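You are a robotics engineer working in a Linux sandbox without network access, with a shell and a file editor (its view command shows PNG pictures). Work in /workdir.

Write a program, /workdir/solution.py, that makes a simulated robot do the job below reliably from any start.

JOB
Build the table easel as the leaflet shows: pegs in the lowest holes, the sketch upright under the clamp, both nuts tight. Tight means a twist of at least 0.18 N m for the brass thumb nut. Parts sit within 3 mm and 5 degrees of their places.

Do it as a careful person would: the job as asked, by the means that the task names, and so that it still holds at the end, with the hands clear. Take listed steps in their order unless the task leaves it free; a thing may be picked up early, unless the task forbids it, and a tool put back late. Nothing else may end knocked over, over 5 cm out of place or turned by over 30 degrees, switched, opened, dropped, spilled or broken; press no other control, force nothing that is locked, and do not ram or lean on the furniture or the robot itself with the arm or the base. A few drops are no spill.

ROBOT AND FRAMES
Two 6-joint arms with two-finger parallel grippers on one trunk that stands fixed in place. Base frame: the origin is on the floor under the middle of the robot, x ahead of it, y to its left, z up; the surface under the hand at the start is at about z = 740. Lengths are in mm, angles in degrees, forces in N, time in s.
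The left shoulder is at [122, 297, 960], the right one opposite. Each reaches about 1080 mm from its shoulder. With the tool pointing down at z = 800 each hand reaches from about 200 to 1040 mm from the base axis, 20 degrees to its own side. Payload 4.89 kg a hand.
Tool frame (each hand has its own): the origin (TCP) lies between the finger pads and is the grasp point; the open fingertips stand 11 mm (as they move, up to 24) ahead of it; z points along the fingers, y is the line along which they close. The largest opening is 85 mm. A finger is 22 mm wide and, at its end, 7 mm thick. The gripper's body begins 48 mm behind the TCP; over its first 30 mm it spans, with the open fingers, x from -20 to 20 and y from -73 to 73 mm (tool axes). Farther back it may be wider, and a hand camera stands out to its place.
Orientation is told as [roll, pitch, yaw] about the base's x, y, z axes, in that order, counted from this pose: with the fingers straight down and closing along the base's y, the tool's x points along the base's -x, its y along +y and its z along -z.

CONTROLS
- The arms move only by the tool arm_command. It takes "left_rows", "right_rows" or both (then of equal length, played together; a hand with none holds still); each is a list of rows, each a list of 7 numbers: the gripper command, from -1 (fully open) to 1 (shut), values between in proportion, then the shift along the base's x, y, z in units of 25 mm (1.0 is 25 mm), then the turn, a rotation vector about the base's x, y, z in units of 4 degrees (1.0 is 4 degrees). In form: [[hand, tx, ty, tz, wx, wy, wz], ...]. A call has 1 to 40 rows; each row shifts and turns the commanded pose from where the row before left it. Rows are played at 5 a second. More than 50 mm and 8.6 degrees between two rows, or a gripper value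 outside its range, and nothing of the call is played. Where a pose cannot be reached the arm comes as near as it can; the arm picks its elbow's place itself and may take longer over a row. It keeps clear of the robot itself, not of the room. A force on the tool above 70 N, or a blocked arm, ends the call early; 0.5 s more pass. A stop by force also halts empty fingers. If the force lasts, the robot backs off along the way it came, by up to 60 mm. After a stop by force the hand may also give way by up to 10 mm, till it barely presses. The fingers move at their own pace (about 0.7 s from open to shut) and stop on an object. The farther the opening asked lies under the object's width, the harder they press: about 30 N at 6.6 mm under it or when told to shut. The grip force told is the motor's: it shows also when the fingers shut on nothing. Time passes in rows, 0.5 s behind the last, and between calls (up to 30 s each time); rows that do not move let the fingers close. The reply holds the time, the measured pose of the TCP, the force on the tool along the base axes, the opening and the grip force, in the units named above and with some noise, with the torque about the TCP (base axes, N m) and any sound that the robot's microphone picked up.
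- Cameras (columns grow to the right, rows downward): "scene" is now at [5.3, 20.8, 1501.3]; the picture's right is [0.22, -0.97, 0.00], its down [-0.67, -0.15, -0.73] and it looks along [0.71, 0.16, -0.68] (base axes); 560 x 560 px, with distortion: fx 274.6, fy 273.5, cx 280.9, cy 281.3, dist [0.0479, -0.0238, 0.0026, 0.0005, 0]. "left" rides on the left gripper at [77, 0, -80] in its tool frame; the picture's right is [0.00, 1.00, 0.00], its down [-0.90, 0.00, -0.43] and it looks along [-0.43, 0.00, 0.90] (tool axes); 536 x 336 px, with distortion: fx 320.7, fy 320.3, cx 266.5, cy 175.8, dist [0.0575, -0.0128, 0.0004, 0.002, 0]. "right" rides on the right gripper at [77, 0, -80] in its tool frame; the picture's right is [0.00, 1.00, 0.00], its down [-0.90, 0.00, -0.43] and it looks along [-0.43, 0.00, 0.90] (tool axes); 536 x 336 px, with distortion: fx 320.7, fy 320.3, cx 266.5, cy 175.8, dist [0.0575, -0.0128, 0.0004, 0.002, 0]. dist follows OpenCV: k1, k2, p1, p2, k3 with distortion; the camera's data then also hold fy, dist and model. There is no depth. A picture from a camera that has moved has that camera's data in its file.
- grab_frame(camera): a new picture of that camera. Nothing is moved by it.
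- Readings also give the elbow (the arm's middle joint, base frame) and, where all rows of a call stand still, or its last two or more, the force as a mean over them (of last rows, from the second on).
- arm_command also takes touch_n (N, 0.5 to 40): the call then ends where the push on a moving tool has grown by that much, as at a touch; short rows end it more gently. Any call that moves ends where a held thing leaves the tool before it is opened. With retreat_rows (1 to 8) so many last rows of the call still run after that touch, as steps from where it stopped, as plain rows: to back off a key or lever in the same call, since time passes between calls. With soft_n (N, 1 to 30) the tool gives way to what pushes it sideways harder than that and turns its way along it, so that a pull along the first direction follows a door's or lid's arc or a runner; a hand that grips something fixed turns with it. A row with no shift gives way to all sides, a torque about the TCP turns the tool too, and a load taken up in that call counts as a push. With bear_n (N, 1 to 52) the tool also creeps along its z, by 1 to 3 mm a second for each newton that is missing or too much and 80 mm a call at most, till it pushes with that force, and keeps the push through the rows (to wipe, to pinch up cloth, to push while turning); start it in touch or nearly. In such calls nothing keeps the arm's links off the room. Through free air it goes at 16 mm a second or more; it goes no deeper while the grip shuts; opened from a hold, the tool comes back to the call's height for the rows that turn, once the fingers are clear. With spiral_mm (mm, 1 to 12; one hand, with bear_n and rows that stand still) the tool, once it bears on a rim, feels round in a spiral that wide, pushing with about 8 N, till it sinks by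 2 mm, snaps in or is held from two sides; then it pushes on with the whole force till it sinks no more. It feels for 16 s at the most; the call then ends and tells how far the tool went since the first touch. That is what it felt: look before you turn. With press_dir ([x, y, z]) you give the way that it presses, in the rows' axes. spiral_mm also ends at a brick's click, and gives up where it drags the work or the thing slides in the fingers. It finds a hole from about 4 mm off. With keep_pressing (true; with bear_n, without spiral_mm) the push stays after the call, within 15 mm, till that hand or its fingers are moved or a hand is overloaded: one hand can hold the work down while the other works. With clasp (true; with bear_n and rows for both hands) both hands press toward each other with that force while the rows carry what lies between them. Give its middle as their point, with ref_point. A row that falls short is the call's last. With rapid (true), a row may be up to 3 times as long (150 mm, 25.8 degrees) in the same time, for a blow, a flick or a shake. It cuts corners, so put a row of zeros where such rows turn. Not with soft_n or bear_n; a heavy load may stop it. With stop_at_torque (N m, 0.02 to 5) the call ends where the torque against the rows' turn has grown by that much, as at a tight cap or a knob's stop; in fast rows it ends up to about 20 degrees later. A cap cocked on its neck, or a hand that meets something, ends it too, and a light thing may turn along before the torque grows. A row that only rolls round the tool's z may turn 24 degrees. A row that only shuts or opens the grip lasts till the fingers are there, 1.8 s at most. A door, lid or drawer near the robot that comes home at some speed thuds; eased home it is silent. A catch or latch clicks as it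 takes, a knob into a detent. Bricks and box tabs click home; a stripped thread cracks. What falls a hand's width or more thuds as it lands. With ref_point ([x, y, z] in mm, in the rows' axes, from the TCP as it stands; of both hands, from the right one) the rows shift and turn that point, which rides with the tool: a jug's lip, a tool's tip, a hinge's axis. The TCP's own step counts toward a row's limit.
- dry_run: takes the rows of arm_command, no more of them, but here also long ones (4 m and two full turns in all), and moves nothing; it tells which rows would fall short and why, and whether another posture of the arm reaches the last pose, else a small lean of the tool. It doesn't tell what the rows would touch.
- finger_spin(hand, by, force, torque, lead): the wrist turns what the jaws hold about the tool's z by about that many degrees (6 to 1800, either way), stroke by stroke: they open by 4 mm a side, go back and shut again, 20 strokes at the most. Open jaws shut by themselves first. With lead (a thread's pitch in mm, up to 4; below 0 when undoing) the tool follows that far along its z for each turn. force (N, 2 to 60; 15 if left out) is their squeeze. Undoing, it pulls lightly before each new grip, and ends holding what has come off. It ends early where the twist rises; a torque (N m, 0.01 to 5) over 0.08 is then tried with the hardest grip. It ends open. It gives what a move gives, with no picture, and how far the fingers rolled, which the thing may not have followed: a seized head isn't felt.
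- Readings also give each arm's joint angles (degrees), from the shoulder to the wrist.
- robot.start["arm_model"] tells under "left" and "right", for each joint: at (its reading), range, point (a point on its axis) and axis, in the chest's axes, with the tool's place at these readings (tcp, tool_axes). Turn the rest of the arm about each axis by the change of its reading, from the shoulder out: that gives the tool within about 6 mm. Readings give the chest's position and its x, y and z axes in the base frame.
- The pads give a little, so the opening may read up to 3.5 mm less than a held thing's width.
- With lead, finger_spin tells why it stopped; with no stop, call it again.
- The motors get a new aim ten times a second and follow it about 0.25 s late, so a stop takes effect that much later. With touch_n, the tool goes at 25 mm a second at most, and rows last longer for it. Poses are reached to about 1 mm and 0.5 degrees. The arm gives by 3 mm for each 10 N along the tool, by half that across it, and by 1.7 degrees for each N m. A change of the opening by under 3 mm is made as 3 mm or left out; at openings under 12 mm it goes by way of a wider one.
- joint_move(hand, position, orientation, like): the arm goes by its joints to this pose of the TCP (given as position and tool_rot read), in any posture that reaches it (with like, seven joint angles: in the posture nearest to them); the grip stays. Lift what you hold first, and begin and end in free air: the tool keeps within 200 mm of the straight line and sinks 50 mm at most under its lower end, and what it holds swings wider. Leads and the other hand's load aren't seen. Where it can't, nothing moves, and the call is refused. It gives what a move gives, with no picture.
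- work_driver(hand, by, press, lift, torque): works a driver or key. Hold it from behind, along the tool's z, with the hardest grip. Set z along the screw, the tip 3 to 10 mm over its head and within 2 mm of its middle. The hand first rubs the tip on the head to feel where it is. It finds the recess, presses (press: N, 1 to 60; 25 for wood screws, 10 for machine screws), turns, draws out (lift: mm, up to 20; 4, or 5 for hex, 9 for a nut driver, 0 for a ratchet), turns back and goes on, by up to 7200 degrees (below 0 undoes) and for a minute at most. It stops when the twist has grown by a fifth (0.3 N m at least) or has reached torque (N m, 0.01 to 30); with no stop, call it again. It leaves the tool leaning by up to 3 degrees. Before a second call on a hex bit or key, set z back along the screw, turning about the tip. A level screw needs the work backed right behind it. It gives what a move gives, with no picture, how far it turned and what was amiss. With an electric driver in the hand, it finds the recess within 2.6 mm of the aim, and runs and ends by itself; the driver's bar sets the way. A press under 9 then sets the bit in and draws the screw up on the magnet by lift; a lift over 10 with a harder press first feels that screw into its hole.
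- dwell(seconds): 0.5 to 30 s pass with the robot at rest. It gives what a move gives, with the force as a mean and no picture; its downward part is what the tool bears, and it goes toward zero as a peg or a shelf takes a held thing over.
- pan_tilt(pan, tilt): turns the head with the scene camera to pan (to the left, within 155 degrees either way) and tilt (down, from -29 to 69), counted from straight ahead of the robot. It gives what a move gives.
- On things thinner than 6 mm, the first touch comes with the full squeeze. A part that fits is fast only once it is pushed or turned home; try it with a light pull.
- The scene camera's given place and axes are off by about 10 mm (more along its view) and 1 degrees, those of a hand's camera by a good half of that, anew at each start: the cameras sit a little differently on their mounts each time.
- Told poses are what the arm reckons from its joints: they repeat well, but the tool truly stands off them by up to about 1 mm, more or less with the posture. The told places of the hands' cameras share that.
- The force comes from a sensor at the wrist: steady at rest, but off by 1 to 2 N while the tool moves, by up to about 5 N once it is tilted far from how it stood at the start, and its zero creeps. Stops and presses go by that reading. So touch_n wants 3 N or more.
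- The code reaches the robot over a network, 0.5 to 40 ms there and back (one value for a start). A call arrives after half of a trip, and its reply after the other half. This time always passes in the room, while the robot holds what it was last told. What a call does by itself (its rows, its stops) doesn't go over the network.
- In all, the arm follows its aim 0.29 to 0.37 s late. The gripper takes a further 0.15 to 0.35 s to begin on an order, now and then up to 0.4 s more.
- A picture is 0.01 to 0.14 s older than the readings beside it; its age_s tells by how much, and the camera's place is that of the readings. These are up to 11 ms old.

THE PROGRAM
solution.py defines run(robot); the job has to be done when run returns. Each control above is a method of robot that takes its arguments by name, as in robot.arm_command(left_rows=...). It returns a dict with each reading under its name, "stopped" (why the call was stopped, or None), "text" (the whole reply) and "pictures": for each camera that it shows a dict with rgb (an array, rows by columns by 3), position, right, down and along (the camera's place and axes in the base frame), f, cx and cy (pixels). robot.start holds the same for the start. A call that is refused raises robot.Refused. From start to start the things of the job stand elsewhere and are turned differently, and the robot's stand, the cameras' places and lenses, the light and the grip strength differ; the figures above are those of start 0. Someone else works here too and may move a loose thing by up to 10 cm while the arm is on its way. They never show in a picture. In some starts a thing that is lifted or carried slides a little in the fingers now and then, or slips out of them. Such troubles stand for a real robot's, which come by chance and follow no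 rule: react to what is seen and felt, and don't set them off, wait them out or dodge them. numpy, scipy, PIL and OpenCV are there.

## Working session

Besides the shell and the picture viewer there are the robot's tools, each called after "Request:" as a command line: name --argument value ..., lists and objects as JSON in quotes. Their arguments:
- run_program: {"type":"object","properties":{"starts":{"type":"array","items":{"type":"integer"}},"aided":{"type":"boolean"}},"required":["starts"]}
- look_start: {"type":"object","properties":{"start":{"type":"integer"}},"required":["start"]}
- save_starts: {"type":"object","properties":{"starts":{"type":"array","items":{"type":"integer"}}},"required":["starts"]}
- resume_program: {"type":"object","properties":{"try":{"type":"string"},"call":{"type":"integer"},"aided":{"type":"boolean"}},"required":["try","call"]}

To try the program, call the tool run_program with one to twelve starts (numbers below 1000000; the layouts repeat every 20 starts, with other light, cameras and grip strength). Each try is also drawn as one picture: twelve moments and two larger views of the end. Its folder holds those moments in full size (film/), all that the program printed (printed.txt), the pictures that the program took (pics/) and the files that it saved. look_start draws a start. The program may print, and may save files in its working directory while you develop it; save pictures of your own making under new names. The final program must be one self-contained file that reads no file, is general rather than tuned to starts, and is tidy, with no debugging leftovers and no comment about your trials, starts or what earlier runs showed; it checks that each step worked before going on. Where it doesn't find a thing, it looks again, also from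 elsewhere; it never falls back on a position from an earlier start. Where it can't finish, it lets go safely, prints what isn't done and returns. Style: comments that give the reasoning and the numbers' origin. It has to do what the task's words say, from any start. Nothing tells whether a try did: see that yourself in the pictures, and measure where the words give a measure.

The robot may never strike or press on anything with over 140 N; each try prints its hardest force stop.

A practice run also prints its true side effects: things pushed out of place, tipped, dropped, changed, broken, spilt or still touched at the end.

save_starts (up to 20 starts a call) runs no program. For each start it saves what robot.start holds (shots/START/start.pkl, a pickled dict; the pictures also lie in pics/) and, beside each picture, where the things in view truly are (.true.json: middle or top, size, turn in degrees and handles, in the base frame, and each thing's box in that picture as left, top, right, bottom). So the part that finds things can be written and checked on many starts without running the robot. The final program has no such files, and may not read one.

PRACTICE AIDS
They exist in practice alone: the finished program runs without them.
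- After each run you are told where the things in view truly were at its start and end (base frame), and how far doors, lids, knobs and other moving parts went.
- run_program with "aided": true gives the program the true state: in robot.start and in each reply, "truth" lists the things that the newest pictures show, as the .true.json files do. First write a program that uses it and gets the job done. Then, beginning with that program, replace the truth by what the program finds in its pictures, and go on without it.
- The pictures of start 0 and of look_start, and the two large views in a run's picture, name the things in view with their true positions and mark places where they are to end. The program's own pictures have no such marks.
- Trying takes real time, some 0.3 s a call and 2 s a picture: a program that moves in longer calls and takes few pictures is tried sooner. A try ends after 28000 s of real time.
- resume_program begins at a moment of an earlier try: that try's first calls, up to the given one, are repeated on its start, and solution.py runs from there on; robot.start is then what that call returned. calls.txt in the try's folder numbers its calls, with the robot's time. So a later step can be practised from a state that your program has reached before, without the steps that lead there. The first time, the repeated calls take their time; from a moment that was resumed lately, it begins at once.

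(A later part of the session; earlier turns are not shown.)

```bash
cd /workdir/dev && cat p1_geometry.py p2_shapes.py p3_parts.py x_dev.py
```

```text
import collections
import copy
import functools
import itertools

import cv2
import numpy as np
from scipy import ndimage
from scipy.spatial.distance import cdist
from scipy.spatial.transform import Rotation

# ---------------------------------------------------------------------------
# Poses: 4 x 4 matrices, lengths in mm, angles in degrees.
# ---------------------------------------------------------------------------
X, Y, Z = np.eye(3)
inv = np.linalg.inv


def unit(v):
    v = np.asarray(v, float)
    return v / np.linalg.norm(v, axis=-1, keepdims=True)


def shift(x=0.0, y=0.0, z=0.0):
    T = np.eye(4)
    T[:3, 3] = x, y, z
    return T


def turn(rotvec):
    T = np.eye(4)
    T[:3, :3] = cv2.Rodrigues(np.radians(np.asarray(rotvec, float)))[0]
    return T


def rx(a):
    return turn(X * a)


def ry(a):
    return turn(Y * a)


def rz(a):
    return turn(Z * a)


def apply(T, points):
    return np.asarray(points, float) @ T[:3, :3].T + T[:3, 3]


def rotvec_of(T):
    return Rotation.from_matrix(T[:3, :3]).as_rotvec(degrees=True)


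def twist(v):
    """The pose that shifts by v[:3] and turns by the rotation vector v[3:]."""
    T = turn(v[3:])
    T[:3, 3] = v[:3]
    return T


def untwist(T):
    return np.r_[T[:3, 3], rotvec_of(T)]


def moved(T, offset):
    """T shifted along the base's axes."""
    return shift(*offset) @ T


def gap(A, B):
    """Distance and angle between two poses."""
    d = untwist(inv(A) @ B)
    return np.linalg.norm(d[:3]), np.linalg.norm(d[3:])


def heading(v):
    return np.degrees(np.arctan2(v[1], v[0]))


def wrap(angle):
    return (angle + 180.0) % 360.0 - 180.0


# ---------------------------------------------------------------------------
# Shapes: the edges by which a thing is seen, and the solids by which it hides
# other things and stands in the hand's way.
# ---------------------------------------------------------------------------
class Shape:
    def __init__(self):
        self.samples = []   # point, tangent, normals of the two faces at the edge
        self.rounds = []    # cylinders and cones, whose outline depends on the viewpoint
        self.solids = []    # (pose, half sizes) of boxes

    def edge(self, a, b, n1, n2=None, step=4.0):
        a, b = np.asarray(a, float), np.asarray(b, float)
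        length = np.linalg.norm(b - a)
        n = max(3, int(length / step))
        inset = min(1.5, 0.2 * length) / length     # corners blur into the next edge
        for t in np.linspace(inset, 1 - inset, n):
            self.samples.append(np.r_[a + t * (b - a), (b - a) / length, n1, n1 if n2 is None else n2])

    def box(self, size, pose, skip=()):
        """A box; skip names faces or pairs of faces ("-z", "+y+z") that show no edges."""
        half = np.asarray(size, float) / 2
        self.solids.append((pose, half))
        for i, j in ((0, 1), (0, 2), (1, 2)):
            k = 3 - i - j
            for si, sj in itertools.product((-1, 1), repeat=2):
                fi, fj = "-+"[si > 0] + "xyz"[i], "-+"[sj > 0] + "xyz"[j]
                if fi in skip or fj in skip or fi + fj in skip:
                    continue
                ends = np.zeros((2, 3))
                ends[:, i], ends[:, j], ends[:, k] = si * half[i], sj * half[j], (-half[k], half[k])
                self.edge(*apply(pose, ends), si * pose[:3, i], sj * pose[:3, j])

    def rim(self, pose, width, depth):
        """The rim of a square hole in the face whose outward normal is the pose's z."""
        corners = apply(pose, np.array([[-1, -1, 0], [1, -1, 0], [1, 1, 0], [-1, 1, 0]]) * [width / 2, depth / 2, 0])
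        for a, b in zip(corners, np.roll(corners, -1, 0)):
            self.edge(a, b, pose[:3, 2], step=2.0)

    def ring(self, pose, diameter, outer=False):
        """A round edge in the face whose outward normal is the pose's z."""
        for a in np.linspace(0, 2 * np.pi, int(np.clip(1.6 * diameter, 16, 56)), endpoint=False):
            out = pose[:3, :3] @ [np.cos(a), np.sin(a), 0]
            n = pose[:3, 2]
            self.samples.append(np.r_[pose[:3, 3] + out * diameter / 2, np.cross(n, out), n, out if outer else n])

    def round(self, pose, z0, z1, d0, d1=None):
        """The side of a cylinder or cone along the pose's z."""
        d1 = d0 if d1 is None else d1
        self.rounds.append((pose, z0, z1, d0 / 2, d1 / 2))

    def seen_from(self, eye):
        """Edge points and tangents that face an eye given in the shape's frame."""
        if not isinstance(self.samples, np.ndarray):
            self.samples = np.array(self.samples).reshape(-1, 12)
        s = self.samples
        to_eye = unit(eye - s[:, :3])
        s = s[np.maximum((s[:, 6:9] * to_eye).sum(1), (s[:, 9:12] * to_eye).sum(1)) > 0.12]
        rows = [s[:, :6]]
        for pose, z0, z1, r0, r1 in self.rounds:
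            e = apply(inv(pose), eye)
            dist = np.hypot(e[0], e[1])
            r_eye = r0 + (r1 - r0) * (e[2] - z0) / (z1 - z0)
            if dist < 1.2 * abs(r_eye) + 0.2 * abs(e[2] - z0):
                continue
            t = np.linspace(0.1, 0.9, max(4, int((z1 - z0) / 2)))[:, None]
            for side in (-1, 1):
                a = np.arctan2(e[1], e[0]) + side * np.arccos(r_eye / dist)
                p0, p1 = apply(pose, [[r * np.cos(a), r * np.sin(a), z] for r, z in ((r0, z0), (r1, z1))])
                rows.append(np.c_[p0 + t * (p1 - p0), np.tile(unit(p1 - p0), (len(t), 1))])
        rows = np.vstack(rows)
        return rows[:, :3], rows[:, 3:]


def hidden(points, eye, solids, grow=-0.3):
    """Which points lie behind one of the boxes, seen from the eye."""
    out = np.zeros(len(points), bool)
    for pose, half in solids:
        back = inv(pose)
        p, e = apply(back, points), apply(back, eye)
        d = e - p
        d[np.abs(d) < 1e-9] = 1e-9
        t0, t1 = (-half - grow - p) / d, (half + grow - p) / d
        near, far = np.minimum(t0, t1).max(1), np.maximum(t0, t1).min(1)
        out |= (near < far) & (far > 0) & (near < 1)
    return out


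def placed(shape, pose):
    """The shape's solids at a pose."""
    return [(pose @ p, half) for p, half in shape.solids]


def corners(pose, half):
    return apply(pose, list(itertools.product(*[(-h, h) for h in half])))


# ---------------------------------------------------------------------------
# The kit. Sizes were measured on the parts; places follow the leaflet.
# In each part's frame x runs along the easel's width, -y is the front and z is up.
# ---------------------------------------------------------------------------
SPAN = 60.0             # the uprights stand this far to each side of the middle
PLATE = 19.8            # the top of the base's plate, which stands on low feet
SOCKET_DEPTH = 36.0
POST = 235.0            # an upright's wood; its stud goes on to STUD_TIP
STUD_TIP = 257.0
LOW_HOLE = 68.0         # the lowest of three peg holes, 35 mm apart
BOARD = 12.0            # thickness of ledge, clamp and rail
LEDGE_Z = LOW_HOLE + 7  # the ledge lies on the pegs' 14 mm heads
CANVAS = np.array([178.0, 16.0, 127.0])
SOCKETS = shift(0, 28.6, 57.3) @ rx(-10)            # top of the base's block, leaning back
FEET = SOCKETS @ shift(0, 0, -SOCKET_DEPTH)         # the sockets' floors
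# A socket is 0.5 mm wider than its upright, which therefore sags back by 0.8 degrees more.
EASEL = FEET @ shift(0, 0, SOCKET_DEPTH / 2) @ rx(-0.8) @ shift(0, 0, -SOCKET_DEPTH / 2)
RECESS = shift(82, -50, PLATE)
FLIP = rx(180)
ROUND = ("peg", "washer", "nut", "cup")
SEATS = {                                           # where the block keeps its small parts
    "nut": [shift(60, -28, 20), shift(60, 28, 20)],
    "washer": [shift(-70, -24, 28), shift(-15, -24, 28)],
    "peg": [shift(-70, 24, 4), shift(-15, 24, 4)],
}


def base_shape():
    s = Shape()
    s.box((240, 160, 17), shift(0, 0, PLATE - 8.5))
    s.solids.append((shift(0, 0, 1.5), np.array([110.0, 70.0, 1.5])))
    s.box((190, 38, 44), SOCKETS @ shift(0, 0, -22), skip=("-z",))
    for side in (-1, 1):
        s.rim(SOCKETS @ shift(side * SPAN), 22.5, 16.5)
    s.ring(RECESS, 44.4)
    return s


def upright_shape():
    s = Shape()
    s.box((22, 16, POST - 8), shift(0, 0, POST / 2), skip=("-z", "+z"))
    for z, up in ((0, -1), (POST, 1)):      # the ends have chamfers 2 mm wide and 4 mm high
        for side in (-1, 1):
            s.edge((-11, 8 * side, z - 4 * up), (11, 8 * side, z - 4 * up), side * Y, unit((0, 2 * side, up)), step=2)
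            s.edge((11 * side, -8, z - 4 * up), (11 * side, 8, z - 4 * up), side * X, unit((2 * side, 0, up)), step=2)
            s.edge((-9, 6 * side, z), (9, 6 * side, z), up * Z, unit((0, 2 * side, up)), step=2)
            s.edge((9 * side, -6, z), (9 * side, 6, z), up * Z, unit((2 * side, 0, up)), step=2)
        s.solids.append((shift(0, 0, z - 2 * up), np.array([9.0, 6.0, 2.0])))
    for k in range(3):
        for side in (-1, 1):
            s.ring(shift(0, 8 * side, LOW_HOLE + 35 * k) @ rx(-90 * side), 8.2)
    s.round(shift(), POST, STUD_TIP - 1, 5.8)
    s.ring(shift(0, 0, STUD_TIP), 3.9, outer=True)      # the flat on the stud's chamfered tip
    s.solids.append((shift(0, 0, (POST + STUD_TIP) / 2 - 1), np.array([2.0, 2.0, 11.5])))
    return s


def slider_shape(length):
    """Ledge or clamp; the origin is on the board's underside, between the square holes."""
    s = Shape()
    for side in (-1, 1):
        s.rim(shift(side * SPAN, 0, BOARD), 23, 17)
        s.rim(shift(side * SPAN) @ FLIP, 23, 17)
    if length == 200:       # the ledge: one lip, on top at the front
        s.box((length, 50, BOARD), shift(0, -9, 6), skip=("-y+z",))
        s.box((length, 3.8, 5.4), shift(0, -32, 14.7), skip=("-z",))
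    else:                   # the clamp: two lips underneath
        s.box((length, 50, BOARD), shift(0, -9, 6), skip=("-y-z", "+y-z"))
        for y in (-32, 14):
            s.box((length, 3.8, 5.4), shift(0, y, -2.7), skip=("+z",))
    return s


def rail_shape():
    s = Shape()
    s.box((170, 24, BOARD), shift(0, 0, 6))
    for side in (-1, 1):
        s.ring(shift(side * SPAN, 0, BOARD), 7.9)
        s.ring(shift(side * SPAN) @ FLIP, 7.9)
    return s


def turned_shape(*sections, bore=None):
    """A round part from (z0, z1, d0, d1) sections; its solids are the inscribed boxes."""
    s = Shape()
    for z0, z1, d0, d1 in sections:
        if z1 - z0 > 3:
            s.round(shift(), z0, z1, d0, d1)
        s.ring(shift(0, 0, z0) @ FLIP, d0, outer=True)
        s.ring(shift(0, 0, z1), d1, outer=True)
        for a in (0, 30, 60):
            s.solids.append((shift(0, 0, (z0 + z1) / 2) @ rz(a), np.array([0.35 * d0, 0.35 * d0, (z1 - z0) / 2])))
    if bore:
        s.ring(shift(0, 0, sections[0][0]) @ FLIP, bore)
        s.ring(shift(0, 0, sections[-1][1]), bore)
    return s


def peg_shape():
    """The origin is at the tip of the 16 mm pin. The head's ends are rounded by 1 mm."""
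    return turned_shape((0.5, 16, 7.7, 7.7), (16.5, 47.3, 13.7, 13.7))


def cup_shape():
    """The polished wall mirrors the table, so only the rim is a dependable edge."""
    s = Shape()
    s.ring(shift(0, 0, 49.3), 48.0, outer=True)
    s.ring(shift(0, 0, 49.6), 45.0)
    for a in (0, 30, 60):
        s.solids.append((shift(0, 0, 24) @ rz(a), np.array([16.0, 16.0, 24.0])))
    return s


def plain_shape(size, lift=0.0):
    s = Shape()
    s.box(size, shift(0, 0, lift + size[2] / 2))
    return s


def leaflet_shape():
    """A card that leans back by 32 degrees, and the foot plate behind it."""
    s = Shape()
    s.box((425, 2, 312), rx(-32) @ shift(0, 1, 156), skip=("+y",))
    s.solids.append((shift(0, 75, 2), np.array([212.0, 75.0, 2.0])))
    return s


def block_shape():
    """The small parts' block, with a ridge under each washer."""
    s = plain_shape((200, 100, 20))
    s.solids += [(seat @ shift(0, 0, -4), np.array([5.0, 18.0, 4.0])) for seat in SEATS["washer"]]
    return s


def holder_shape():
    s = plain_shape((120, 70, 8))
    s.solids.append((shift(0, 0, 15), np.array([60.0, 16.0, 15.0])))
    return s


SHAPES = {
    "base": base_shape(),
    "upright": upright_shape(),
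    "peg": peg_shape(),
    "ledge": slider_shape(200),
    "canvas": plain_shape(CANVAS),
    "clamp": slider_shape(164),
    "rail": rail_shape(),
    "washer": turned_shape((0, 2, 21, 21), bore=6.4),
    "nut": turned_shape((0, 4.5, 14, 14), (4.5, 15, 25.8, 25), bore=6.2),
    "cup": cup_shape(),
    "block": block_shape(),
    "holder": holder_shape(),
    "leaflet": leaflet_shape(),
}
import pickle,os,time,base64
np.set_printoptions(precision=2,suppress=True,linewidth=200)
DEV={'n':0,'W':None,'shots':True}
def log(*a):
    W=DEV['W']; t=max(x.reply['time_s'] for x in W.arms) if W else 0
    print('%6.1f'%t,*[('%.2f'%x if isinstance(x,float) else x) for x in a],flush=True,file=DEV.setdefault('file',None) or DEV.update(file=open('log.txt','w')) or DEV['file'])
def heard(a):
    if DEV['W'] and extra(a): log('   #',a.side,extra(a),a.force,a.width)
def shot(name,v,things,screens=(),s=2):
    if not DEV['shots']: return
    v=copy.copy(v); v.load=[]
    im=cv2.resize(v.rgb[:,:,::-1],None,fx=s,fy=s,interpolation=cv2.INTER_CUBIC)
    for th in things:
        t=Trace(v,th.shape,inv(v.pose)@th.pose,[*screens,*[b for o in things if o is not th for b in o.solids()]]).search(2.5); m=t.match(np.zeros(len(t.uv)),1)[0]
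        for p,mm in zip(t.uv,m): cv2.circle(im,tuple((((p+.5)*s-.5)*16).round().astype(int)),14,(0,255,0) if abs(mm)<.7 else (255,0,0) if abs(mm)<2 else (0,0,255),-1,cv2.LINE_AA,4)
    DEV['n']+=1; cv2.imwrite('s%03d_%s.jpg'%(DEV['n'],name),im,[cv2.IMWRITE_JPEG_QUALITY,88])
def keep(v):
    W=DEV['W']; DEV['v']=DEV.get('v',0)+1
    if W.base is not None and DEV['shots']:
        pickle.dump(dict(rgb=v.rgb,f=v.f[0],fy=v.f[1],cx=v.c[0],cy=v.c[1],dist=v.dist,tool=v.tool,width=v.width,side=v.arm.side,mount=v.arm.mount,teal=v.arm.teal,table=W.table,top=W.top,time=v.arm.reply['time_s'],
            things=[(t.kind,t.pose,t.place,t.held) for t in W.things if t.kind in SHAPES]),open('v%03d.pkl'%DEV['v'],'wb'))
    return v
def extra(a): return [l.split('; the commanded')[0].replace('the force on the tool changed by as much as was asked','TOUCH') for l in a.reply['text'].split('\n') if not l.startswith(('left_','right_','left joints','right joints','chest','head','time_s'))] or ''
def checkpoint(W,step):
    st=dict(step=step,table=W.table,top=W.top,things=[(t.kind,t.pose,t.place) for t in W.things],arms=[(a.mount,a.teal,a.opening,a.aim) for a in W.arms],time=max(x.reply['time_s'] for x in W.arms))
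    pickle.dump(st,open('state_%02d.pkl'%(step+100*DEV.setdefault(step,0)),'wb')); log('== checkpoint',step+100*DEV[step]); DEV[step]+=1
def restore(W,st):
    W.table,W.top=st['table'],st['top']; W.things=[]
    for k,p,pl in st['things']:
        p=twist(untwist(p)); t=Thing(k,p); t.place=pl; W.things.append(t)
        if k=='base': W.base=t
    for a,(m,te,o,aim) in zip(W.arms,st['arms']): a.mount,a.teal,a.opening,a.aim=m,te,o,aim
    return st['step']
```

```bash
cd /workdir/dev && cat t_plan.py t_dbg.py offline.py lg.sh ed.py vw.py; ls; ls /workdir/runs | tail -12
```

```text
# kinematic rehearsal of the whole job on the surveyed layouts
from offline import *
import time,traceback
g=load('x_dev.py'); globals().update(g); DEV['shots']=False; g['extra']=lambda a:''
def play(self,poses,**o):
    if poses: self.aim=self.pose=poses[-1]
    self.width=self.hold.grip.width if self.load else self.opening
    self.robot.rows+=len(poses)
Arm.play=play; Arm.look=lambda s:None
def jaws(self,o):
    self.opening=o; self.width=o or self.robot.w
Arm.jaws=jaws
class Sim(Job):
    def sight(s,arm,thing): pass
    def guard_allows(s,*a): return True
    def in_hand(s,arm,v): return 1
    def take(s,thing,hold):
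        hold.arm.robot.w=hold.grip.width; s.note+=' %s:%s%.0f'%(thing.kind[:3],hold.arm.side[0].upper(),hold.merit); Job.take(s,thing,hold)
    def set_down(s,arm,spot):
        t=arm.load; Job.set_down(s,arm,spot); t.pose=spot; s.note+='>(%d,%d)'%tuple(spot[:2,3])
    def seat(s,arm,turned):
        t=arm.load; f=FITTINGS[t.kind]; goal=s.base.pose@turned
        s.travel(arm,s.station(goal,inv(t.held),f,f.looks[0]))
        if t.kind=='peg': h=s.other(arm); s.brace(h,[goal@shift(0,0,d)@inv(t.held) for d in (46,0)]); h.line(h.way_out)
        arm.line(goal@shift(0,0,f.stop)@inv(t.held)); s.let_go(arm,arm.aim@shift(0,0,-50)); t.place=EASEL@inv(FEET)@turned if t.kind=='upright' else turned; t.pose=s.base.pose@t.place; s.park(s.other(arm))
V='-v' in sys.argv
g['log']=print if V else lambda *a:setattr(W,'note',W.note+' [%d|%d,%d,%d]'%a[1:5]) if a[0]=='  brace' else None
for s in [int(a) for a in sys.argv[1:] if a!='-v']:
    t0=time.time(); r=FakeRobot(s); r.rows=0; W=Sim(r); W.note=''; lay=pickle.load(open(f'lay{s}.pkl','rb')); W.top=lay['top']
    W.things=[Thing(k,T) for k,T in lay['things'] if k not in('nut','washer')]; W.base=W.things[0]; W.base.place=shift(); W.base.pose=moved(W.base.pose,(0,0,740-W.base.pose[2,3])); W.table=740.
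    B=[t for t in W.things if t.kind=='block'][0]
    if B.pose[1,0]>0: B.pose=B.pose@rz(180)
    B.pose=moved(B.pose,(0,0,W.table-B.pose[2,3]))
    W.things+=[Thing(k,B.pose@T) for k in('nut','washer') for T in SEATS[k]]
    for t in W.things:
        low=t.outline()[:,2].min()-W.table
        if abs(low)<4: t.pose=moved(t.pose,(0,0,-low))
    try:
        W.place_base(); W.note+=' base(%d,%d,%d)'%(*W.base.pose[:2,3],heading(W.base.pose[:3,0])+90)
        W.prepare(); W.note+=' |'
        for k,p in STEPS: W.build(k,p)
    except Trouble as e: W.note+='  !!!! '+str(e)
    print(s,W.note,'rows',r.rows,'%.0fs'%(time.time()-t0),flush=True)
from offline import *
g=load('x_dev.py'); globals().update(g); g['log']=lambda *a:None; g['extra']=lambda a:''
def world(s):
    r=FakeRobot(s); W=Job(r); lay=pickle.load(open(f'lay{s}.pkl','rb')); W.top=lay['top']
    W.things=[Thing(k,T) for k,T in lay['things'] if k not in('nut','washer')]; W.base=W.things[0]; W.base.place=shift(); W.base.pose=moved(W.base.pose,(0,0,740-W.base.pose[2,3])); W.table=740.
    B=[t for t in W.things if t.kind=='block'][0]
    if B.pose[1,0]>0: B.pose=B.pose@rz(180)
    B.pose=moved(B.pose,(0,0,W.table-B.pose[2,3]))
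    W.things+=[Thing(k,B.pose@T) for k in('nut','washer') for T in SEATS[k]]
    for t in W.things:
        low=t.outline()[:,2].min()-W.table
        if abs(low)<4: t.pose=moved(t.pose,(0,0,-low))
    return W
import pickle,glob,sys,os
class FakeRobot:
    class Refused(Exception): pass
    def __init__(s,n=0): s.start=pickle.load(open(f'/workdir/shots/{n}/start.pkl','rb'))
def load(*extra):
    g={}
    src=''.join(open(p).read() for p in sorted(glob.glob('/workdir/dev/p[0-9]*_*.py')))
    for e in extra: src+='\n\n'+open('/workdir/dev/'+e).read()
    open('/tmp/all_%d.py'%os.getpid(),'w').write(src)
    exec(compile(src,'/tmp/all_%d.py'%os.getpid(),'exec'),g); return g
def views(g,s,W):
    out=[]
    for d in pickle.load(open(glob.glob(f'/workdir/runs/01[45]_start{s}/survey.pkl')[0],'rb')):
        a=W.arms[d['side']=='right']; a.pose,a.width=d['tool'],d['width']
        out.append(g['View'](dict(rgb=d['rgb'],f=d['f'][0],fy=d['f'][1],cx=d['c'][0],cy=d['c'][1],dist=d['dist']),a))
    return out
#!/bin/bash
# lg.sh DIR [before] [after]: log lines round each trouble
grep -v "  spot\|  found\|  seat \|  arrived" /workdir/runs/$1/log.txt | sed -e 's/; the commanded pose[^"]*"*//; s/the force on the tool changed by as much as was asked/TOUCH/g; s/  */ /g' | grep -B${2:-12} -A${3:-1} "TROUBLE" | cut -c1-170
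def sub(f,old,new):
    s=open(f).read(); assert s.count(old)==1,(f,old,s.count(old)); open(f,'w').write(s.replace(old,new))
def between(f,a,b,new):
    s=open(f).read(); i=s.index(a); j=s.index(b,i) if b else len(s); open(f,'w').write(s[:i]+new+s[j:])
# offline access to the views kept by a dev run
import pickle,glob,offline
g=offline.load('x_dev.py'); globals().update({k:v for k,v in g.items() if not k.startswith('__')})
g['log']=lambda *a:print(*[('%.2f'%x if isinstance(x,float) else x) for x in a]); g['extra']=lambda a:''
def load(run,n):
    d=pickle.load(open(glob.glob(f'/workdir/runs/{run}*/v{n:03d}.pkl')[0] if isinstance(n,int) else n,'rb'))
    W=Job(offline.FakeRobot(0)); a=W.arms[d['side']=='right']; DEV['W']=W
    a.mount,a.teal,a.pose,a.aim,a.width,a.opening=d['mount'],d['teal'],d['tool'],d['tool'],d['width'],d['width']
    W.table,W.top=d['table'],d['top']
    for k,p,pl,h in d['things']:
        t=Thing(k,p); t.place,t.held=pl,h; W.things.append(t)
        if k=='base': W.base=t
        if h is not None: a.load=t
    W.solids()
    return W,a,View(d,a)
def zoom(v,things,at,half=45,s=7,screens=()):
    c=v.project(at)[0].round().astype(int); x0,y0=np.clip(c-half,0,v.size-2*half)
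    im=cv2.resize(np.ascontiguousarray(v.rgb[y0:y0+2*half,x0:x0+2*half,::-1]),None,fx=s,fy=s,interpolation=cv2.INTER_CUBIC)
    for th in things:
        t=Trace(v,th.shape,inv(v.pose)@th.pose,[*screens,*[b for o in things if o is not th for b in o.solids()]]).search(2.5); m=t.match(np.zeros(len(t.uv)),1)[0]
        for p,mm in zip(t.uv,m): cv2.circle(im,tuple((((p-[x0,y0]+.5)*s-.5)*16).round().astype(int)),26,(0,255,0) if abs(mm)<.7 else (255,0,0) if abs(mm)<2 else (0,0,255),-1,cv2.LINE_AA,4)
    return im
build.py
ed.py
fixL.pkl
geo.py
lay0.pkl
lay1.pkl
lay10.pkl
lay11.pkl
lay12.pkl
lay13.pkl
lay14.pkl
lay15.pkl
lay16.pkl
lay17.pkl
lay18.pkl
lay19.pkl
lay2.pkl
lay3.pkl
lay4.pkl
lay5.pkl
lay6.pkl
lay7.pkl
lay8.pkl
lay9.pkl
layouts.py
lg.sh
lib0.py
lp.py
m1.py
m2.py
m3.py
m4.py
m5.py
meas.py
mont.py
offline.py
p1_geometry.py
p2_shapes.py
p3_parts.py
p4_fit.py
p5_arm.py
p6_room.py
p7_sight.py
p8_hands.py
p9_job.py
t_brass.py
t_cal.py
t_cal2.py
t_cal3.py
t_col.py
t_dbg.py
t_find.py
t_ik.py
t_lab.py
t_plan.py
t_reach.py
vw.py
x1.py
x2.py
x3.py
x4.py
x5.py
x_common.py
x_dev.py
y1.py
y2.py
021_start39
022_start39
023_start39
024_start39
025_start39
026_start40
026_start42
026_start43
026_start46
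026_start47
026_start48
027_start40
```

```bash
cd /workdir/dev && python3 - <<'E'
import pickle,numpy as np
np.set_printoptions(precision=2,suppress=True)
lay=pickle.load(open('lay12.pkl','rb'))
for k,T in lay['things']: print(k,T[:3,3],T[:3,0],T[:3,2])
E
```

```text
base [748.05  17.76 738.35] [0.99 0.12 0.  ] [-0. -0.  1.]
leaflet [809.33 413.84 740.73] [-0.04 -1.    0.  ] [-0.  0.  1.]
canvas [ 746.18 -217.55  745.28] [-0.23 -0.97 -0.  ] [ 0. -0.  1.]
holder [ 746.18 -217.55  737.28] [-0.23 -0.97 -0.  ] [ 0. -0.  1.]
block [ 573.18 -299.    736.1 ] [-0.13 -0.99 -0.  ] [-0. -0.  1.]
ledge [601.01 331.62 736.11] [-0.01 -1.   -0.  ] [-0. -0.  1.]
clamp [682.36 224.2  742.53] [-0.01 -1.   -0.  ] [-0. -0.  1.]
upright [524.05 195.36 744.07] [-1.    0.01  0.  ] [ 0.01  1.   -0.  ]
upright [413.39 153.1  743.83] [-0.96  0.28  0.  ] [ 0.28  0.96 -0.  ]
rail [743.31 277.49 737.07] [0.1 1.  0. ] [-0. -0.  1.]
cup [557.64  83.02 737.72] [1. 0. 0.] [-0. -0.  1.]
nut [ 592.95 -361.6   757.33] [1. 0. 0.] [-0. -0.  1.]
nut [ 537.25 -354.07  757.46] [1. 0. 0.] [-0.  0.  1.]
washer [ 551.3  -280.5   765.37] [1. 0. 0.] [-0.  0.  1.]
washer [ 558.77 -226.08  765.52] [1. 0. 0.] [-0.  0.  1.]
peg [499.46  -9.02 738.07] [1. 0. 0.] [-0. -0.  1.]
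peg [ 431.69 -156.5   737.69] [ 1.  0. -0.] [ 0. -0.  1.]
```

```bash
cd /workdir/dev && sed -i 's/abs(low)<4:/abs(low)<5.5:/' t_plan.py t_dbg.py && for r in 026_start42 026_start47; do grep -n "take nut" -A32 /workdir/runs/$r/log.txt | sed -e 's/  */ /g' | cut -c1-220 | head -36; done; cat /workdir/runs/026_start42/printed.txt | head -30
```

```text
328: 640.4 take nut right merit -3.6 cost 0.0 opening 48
329- 647.6 arrived 1.60 0.47
330- 647.6 sight nut [ 1.91 -0.71 0.06 -0. -0. -0. ] 0.84
331- 650.6 down [ 0.4 0.13 -0.5 -0.1 -0.1 -0.23] [-1.2 0.3 0.6] None 
332- 652.5 shut [ 0.4 0.13 -0.4 -0.1 -0.1 -0.23] 26.90 26.10 [-1.32 0.32 0.59]
333- 665.6 arrived 0.80 0.19
334- 665.6 in hand [-0.68 0.59 0.89 -0.03 0.04 -0. ] 0.89
335- 665.6 easel [ 0.69 -1.3 -1.17 -0. -0. 0.04] 0.89
336- 665.6 mate [ 0.03 0.31 -0.02 0.06 -0. 0. ] 0.82 top [ 0.02 0.07 -0.02]
337- 668.4 in hand [-0.01 0.12 0.02 -0.02 0.03 -0. ] 0.92
338- 668.4 mate [ 0.12 0.34 0.01 0.08 -0.02 0.01] 0.88 top [ 0.05 0.11 -0.01]
339- 670.4 in hand [ 0.13 0.01 -0.15 -0.02 0.04 -0. ] 0.90
340- 670.4 mate [ 0.08 0.04 -0.16 -0.03 0.01 0. ] 0.89 top [ 0.16 0.28 -0.16]
341- 674.2 [ 0.2 -0.06 10.18 0.06 -0.32 -0.05] [0. 0. 0.] [0. 0. 0.] 26.90
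342- 675.1 [ 0.77 -0.01 8.95 -0.04 -0.32 -0.05] [-0.2 0.1 3.2] [-0.02 0.04 0.01] 26.90
343- 743.6 # right ['fingers rolled: 1210.0', 'strokes: 7'] [-0.5 1.2 3.2] 26.90
344- 743.6 spin [ 0.43 1.11 5.63 -0.41 0.31 -50.56] 40.80 [-1.16 0.51 0.92] [-0.06 -0.19 0.04]
345- 808.4 # right ['fingers rolled: 900.0', 'strokes: 6'] [-1.16 0.51 0.92] 40.80
346- 808.4 spin [ 0.12 -0.19 2.76 0.35 -0.16 -0.38] 40.30 [-2.11 0.71 0.68] [-0.09 -0.36 0.04]
347- 835.5 # right ['fingers rolled: 152.0', 'strokes: 3', 'stopped: the twist at the wrist rose to the torque asked for'] [-2.11 0.71 0.68] 40.30
348- 835.5 spin [ 0.36 0.77 1.06 -0.34 -0.45 -76.03] 39.10 [-0.99 0.34 1.37] [-0.02 -0.16 0.03]
349- 838.4 easel [-1.15 0.73 -0.28 0. 0. 0.01] 0.83
350- 838.4 result [-0.7 -0.41 0.86 -0.16 0.02 -0. ] 0.91
351- 838.4 == checkpoint 14
352: 838.4 take nut right merit 0.0 cost 0.0 opening 48
353- 843.4 arrived 0.61 0.47
354- 843.4 sight nut [ 1.19 -0.1 0.08 -0. -0. -0. ] 0.85
355- 846.4 down [-0.12 0.61 -0.48 0.2 0.4 -0.23] [-1. 1.1 1.4] None 
356- 848.1 shut [-0.02 0.62 -0.48 0.2 0.4 -0.23] 26.90 25.70 [-1.08 0.7 1.16]
357- 853.9 arrived 0.54 0.28
358- 853.9 in hand [-0.76 0.61 1.44 -0.03 0.02 0. ] 0.90
359- 853.9 easel [ 0.17 2.28 0.06 -0. -0. 0.16] 0.67
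360- 853.9 mate [-0.02 -0.05 -0. 0.06 -0.02 0. ] 0.64 top [-0.08 -0.27 -0. ]
361- 855.7 in hand [-0.07 0.13 0.1 -0.01 0.02 -0. ] 0.85
362- 855.7 mate [-0.06 0.05 -0.12 -0.04 -0.05 -0. ] 0.77 top [-0.33 -0.09 -0.12]
363- 857.7 in hand [ 0.2 0.04 -0.25 -0.01 0. -0. ] 0.84
345: 645.1 take nut right merit -2.3 cost 0.0 opening 48
346- 651.0 arrived 1.07 0.28
347- 651.0 sight nut [-0.38 0.54 0.16 -0. -0. -0. ] 0.92
348- 654.0 down [ 0.18 0.24 -0.55 -0.2 0.1 0.17] [ 0.1 -0.4 0.6] None 
349- 655.9 shut [ 0.18 0.24 -0.65 -0.2 0.1 0.17] 26.80 38.00 [ 0.16 -0.29 0.57]
350- 666.4 arrived 2.00 0.39
351- 666.4 in hand [-0.22 0.05 0.8 0. 0.04 -0. ] 0.94
352- 666.4 easel [-0.9 1.79 -1.58 0. -0. -0.04] 0.57
353- 666.4 mate [-0.27 1.98 -0.04 0.29 0.15 -0. ] 0.74 top [ 0.31 0.87 -0.04]
354- 668.2 in hand [-0.08 -0.02 0.11 0.01 0.03 0. ] 0.90
355- 668.2 mate [ 0.08 0.78 -0.03 0.22 -0. 0. ] 0.79 top [ 0.38 0.8 -0.07]
356- 670.2 in hand [-0.04 0.03 0.04 -0. 0.02 -0. ] 0.94
357- 670.2 mate [-0.14 0.35 0.45 0.12 -0.04 -0.02] 0.79 top [0.1 0.68 0.37]
358- 676.0 [ 0.14 0.37 8.9 -0.14 0.13 0.37] [0. 0. 0.] [0. 0. 0.] 26.80
359- 676.9 [-0.34 0.32 6.82 -0.05 0.18 0.37] [-0.5 -0.11 -1.15] [ 0.01 -0.02 0. ] 26.80
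360- 677.7 [-0.46 0.23 6.75 -0.05 0.18 0.37] [-0.65 0.19 4.01] [ 0.08 -0.07 0. ] 26.80
361- 744.4 # right ['fingers rolled: 1160.0', 'strokes: 7'] [ 0.8 -1. 4.6] 26.80
362- 744.4 spin [ -1.77 -0.36 3.12 0.18 0.68 -99.96] 40.80 [ 0.32 -0.68 0.59] [0.08 0.03 0.02]
363- 807.9 # right ['fingers rolled: 900.0', 'strokes: 6'] [ 0.32 -0.68 0.59] 40.80
364- 807.9 spin [-0.12 -0.67 1.75 0.92 -0.14 0.33] 40.80 [ 0.07 -0.23 0.49] [ 0.03 -0.01 0.03]
365- 833.8 # right ['fingers rolled: 104.0', 'strokes: 3', 'stopped: the twist at the wrist rose to the torque asked for'] [ 0.07 -0.23 0.49] 40.80
366- 833.8 spin [ -0.36 0.71 0.19 0.35 -0.42 -108.25] 40.40 [ 0.51 -0.22 0.71] [0.03 0.03 0.03]
367- 836.5 easel [-0.8 -1.45 1.7 -0. -0. 0.85] 0.56
368- 836.5 result [-1.25 1.26 -1.01 -0.24 -0. -0. ] 0.94
369- 836.5 == checkpoint 14
370: 836.5 take nut right merit 0.0 cost 0.0 opening 48
371- 841.5 arrived 1.02 0.28
372- 841.5 sight nut [ 0.45 0.75 0.16 -0. 0. -0. ] 0.90
373- 844.5 down [ 0.18 -0.33 0.45 -0.1 -0.2 0.07] [0.2 0. 0.7] None 
374- 846.1 shut [ 0.18 -0.43 0.45 -0.1 -0.2 0.07] 26.80 37.60 [ 0.21 -0.02 0.84]
375- 851.6 arrived 0.74 0.28
376- 851.6 in hand [-0.34 0.01 0.76 0. -0. -0. ] 0.90
377- 851.6 easel [ 1.02 1.26 -0.33 -0. 0. -0.41] 0.46
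378- 851.6 mate [ 0.07 -0.06 -0.02 0.05 0.07 0. ] 0.68 top [ 0.35 -0.24 -0.02]
379- 853.4 in hand [-0.05 0.01 0.06 0. -0.02 -0. ] 0.90
380- 853.4 mate [-0. 0.04 -0.08 -0.02 0. 0. ] 0.68 top [ 0.36 -0.13 -0.1 ]
While fitting the ledge: the ledge is not where it was.
```

```bash
cd /workdir/dev && (timeout 500 python3 t_plan.py 12 2>&1 | tail -3)
```

```text
12  bas:L-0>(640,-30) base(640,-30,-29) | upr:L-1 upr:L-3 peg:R-0 [60|-45,-55,15] peg:R-1 [-60|-108,-12,30] led:L-1 can:R0 cla:L-3 rai:L-6 was:R-5 was:R-3 nut:R-2 nut:R0 cup:L-3 rows 1119 30s
```

```bash
cd /workdir/dev && python3 - <<'E'
from ed import *
between('p9_job.py','    def screw(self, arm):','    # -- After a mishap','''    def screw(self, arm, goal):
        """The stud's pitch is 1 mm, so the nut takes six turns. It is tightened to 0.28 N m,
        which leaves the sensor's 0.03 N m of noise three times over the 0.18 asked for.
        Returns whether that twist was reached with the nut down on its washer."""
        by = 1800
        for _ in range(8):
            stopped = arm.read(arm.robot.finger_spin(hand=arm.side, by=by, force=20, torque=0.28, lead=float(np.sign(by))))["stopped"]
            arm.aim = arm.pose
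            left = (inv(goal) @ arm.pose @ arm.load.held)[2, 3]
            log("    spin", by, left, arm.width, arm.force, arm.torque)  #DEV
            if by > 0 and left < 3 and "rose to the torque asked" in str(stopped):
                return True
            if left < -5:
                break
            # A nut that binds high on its stud sits askew; a turn back frees it.
            by = -360 if stopped and by > 0 and left >= 3 else 1800
        return False

''')
sub('p9_job.py','''        if thing.kind == "nut":
            self.screw(arm)
        else:
            arm.line(moved(arm.pose, goal[:3, 2] * 0.5))
''','''        if thing.kind == "nut":
            log("  tight", self.screw(arm, goal))
        else:
            arm.line(moved(arm.pose, goal[:3, 2] * 0.5))
''')
sub('p9_job.py','''    for arm in job.arms:
        job.park(arm)''','''    for arm in job.arms:
        try:
            job.park(arm)
        except Trouble as trouble:
            print(trouble)''')
sub('p9_job.py','troubles < 6','troubles < 4')
E
python3 build.py
```

```text
1898 lines
```

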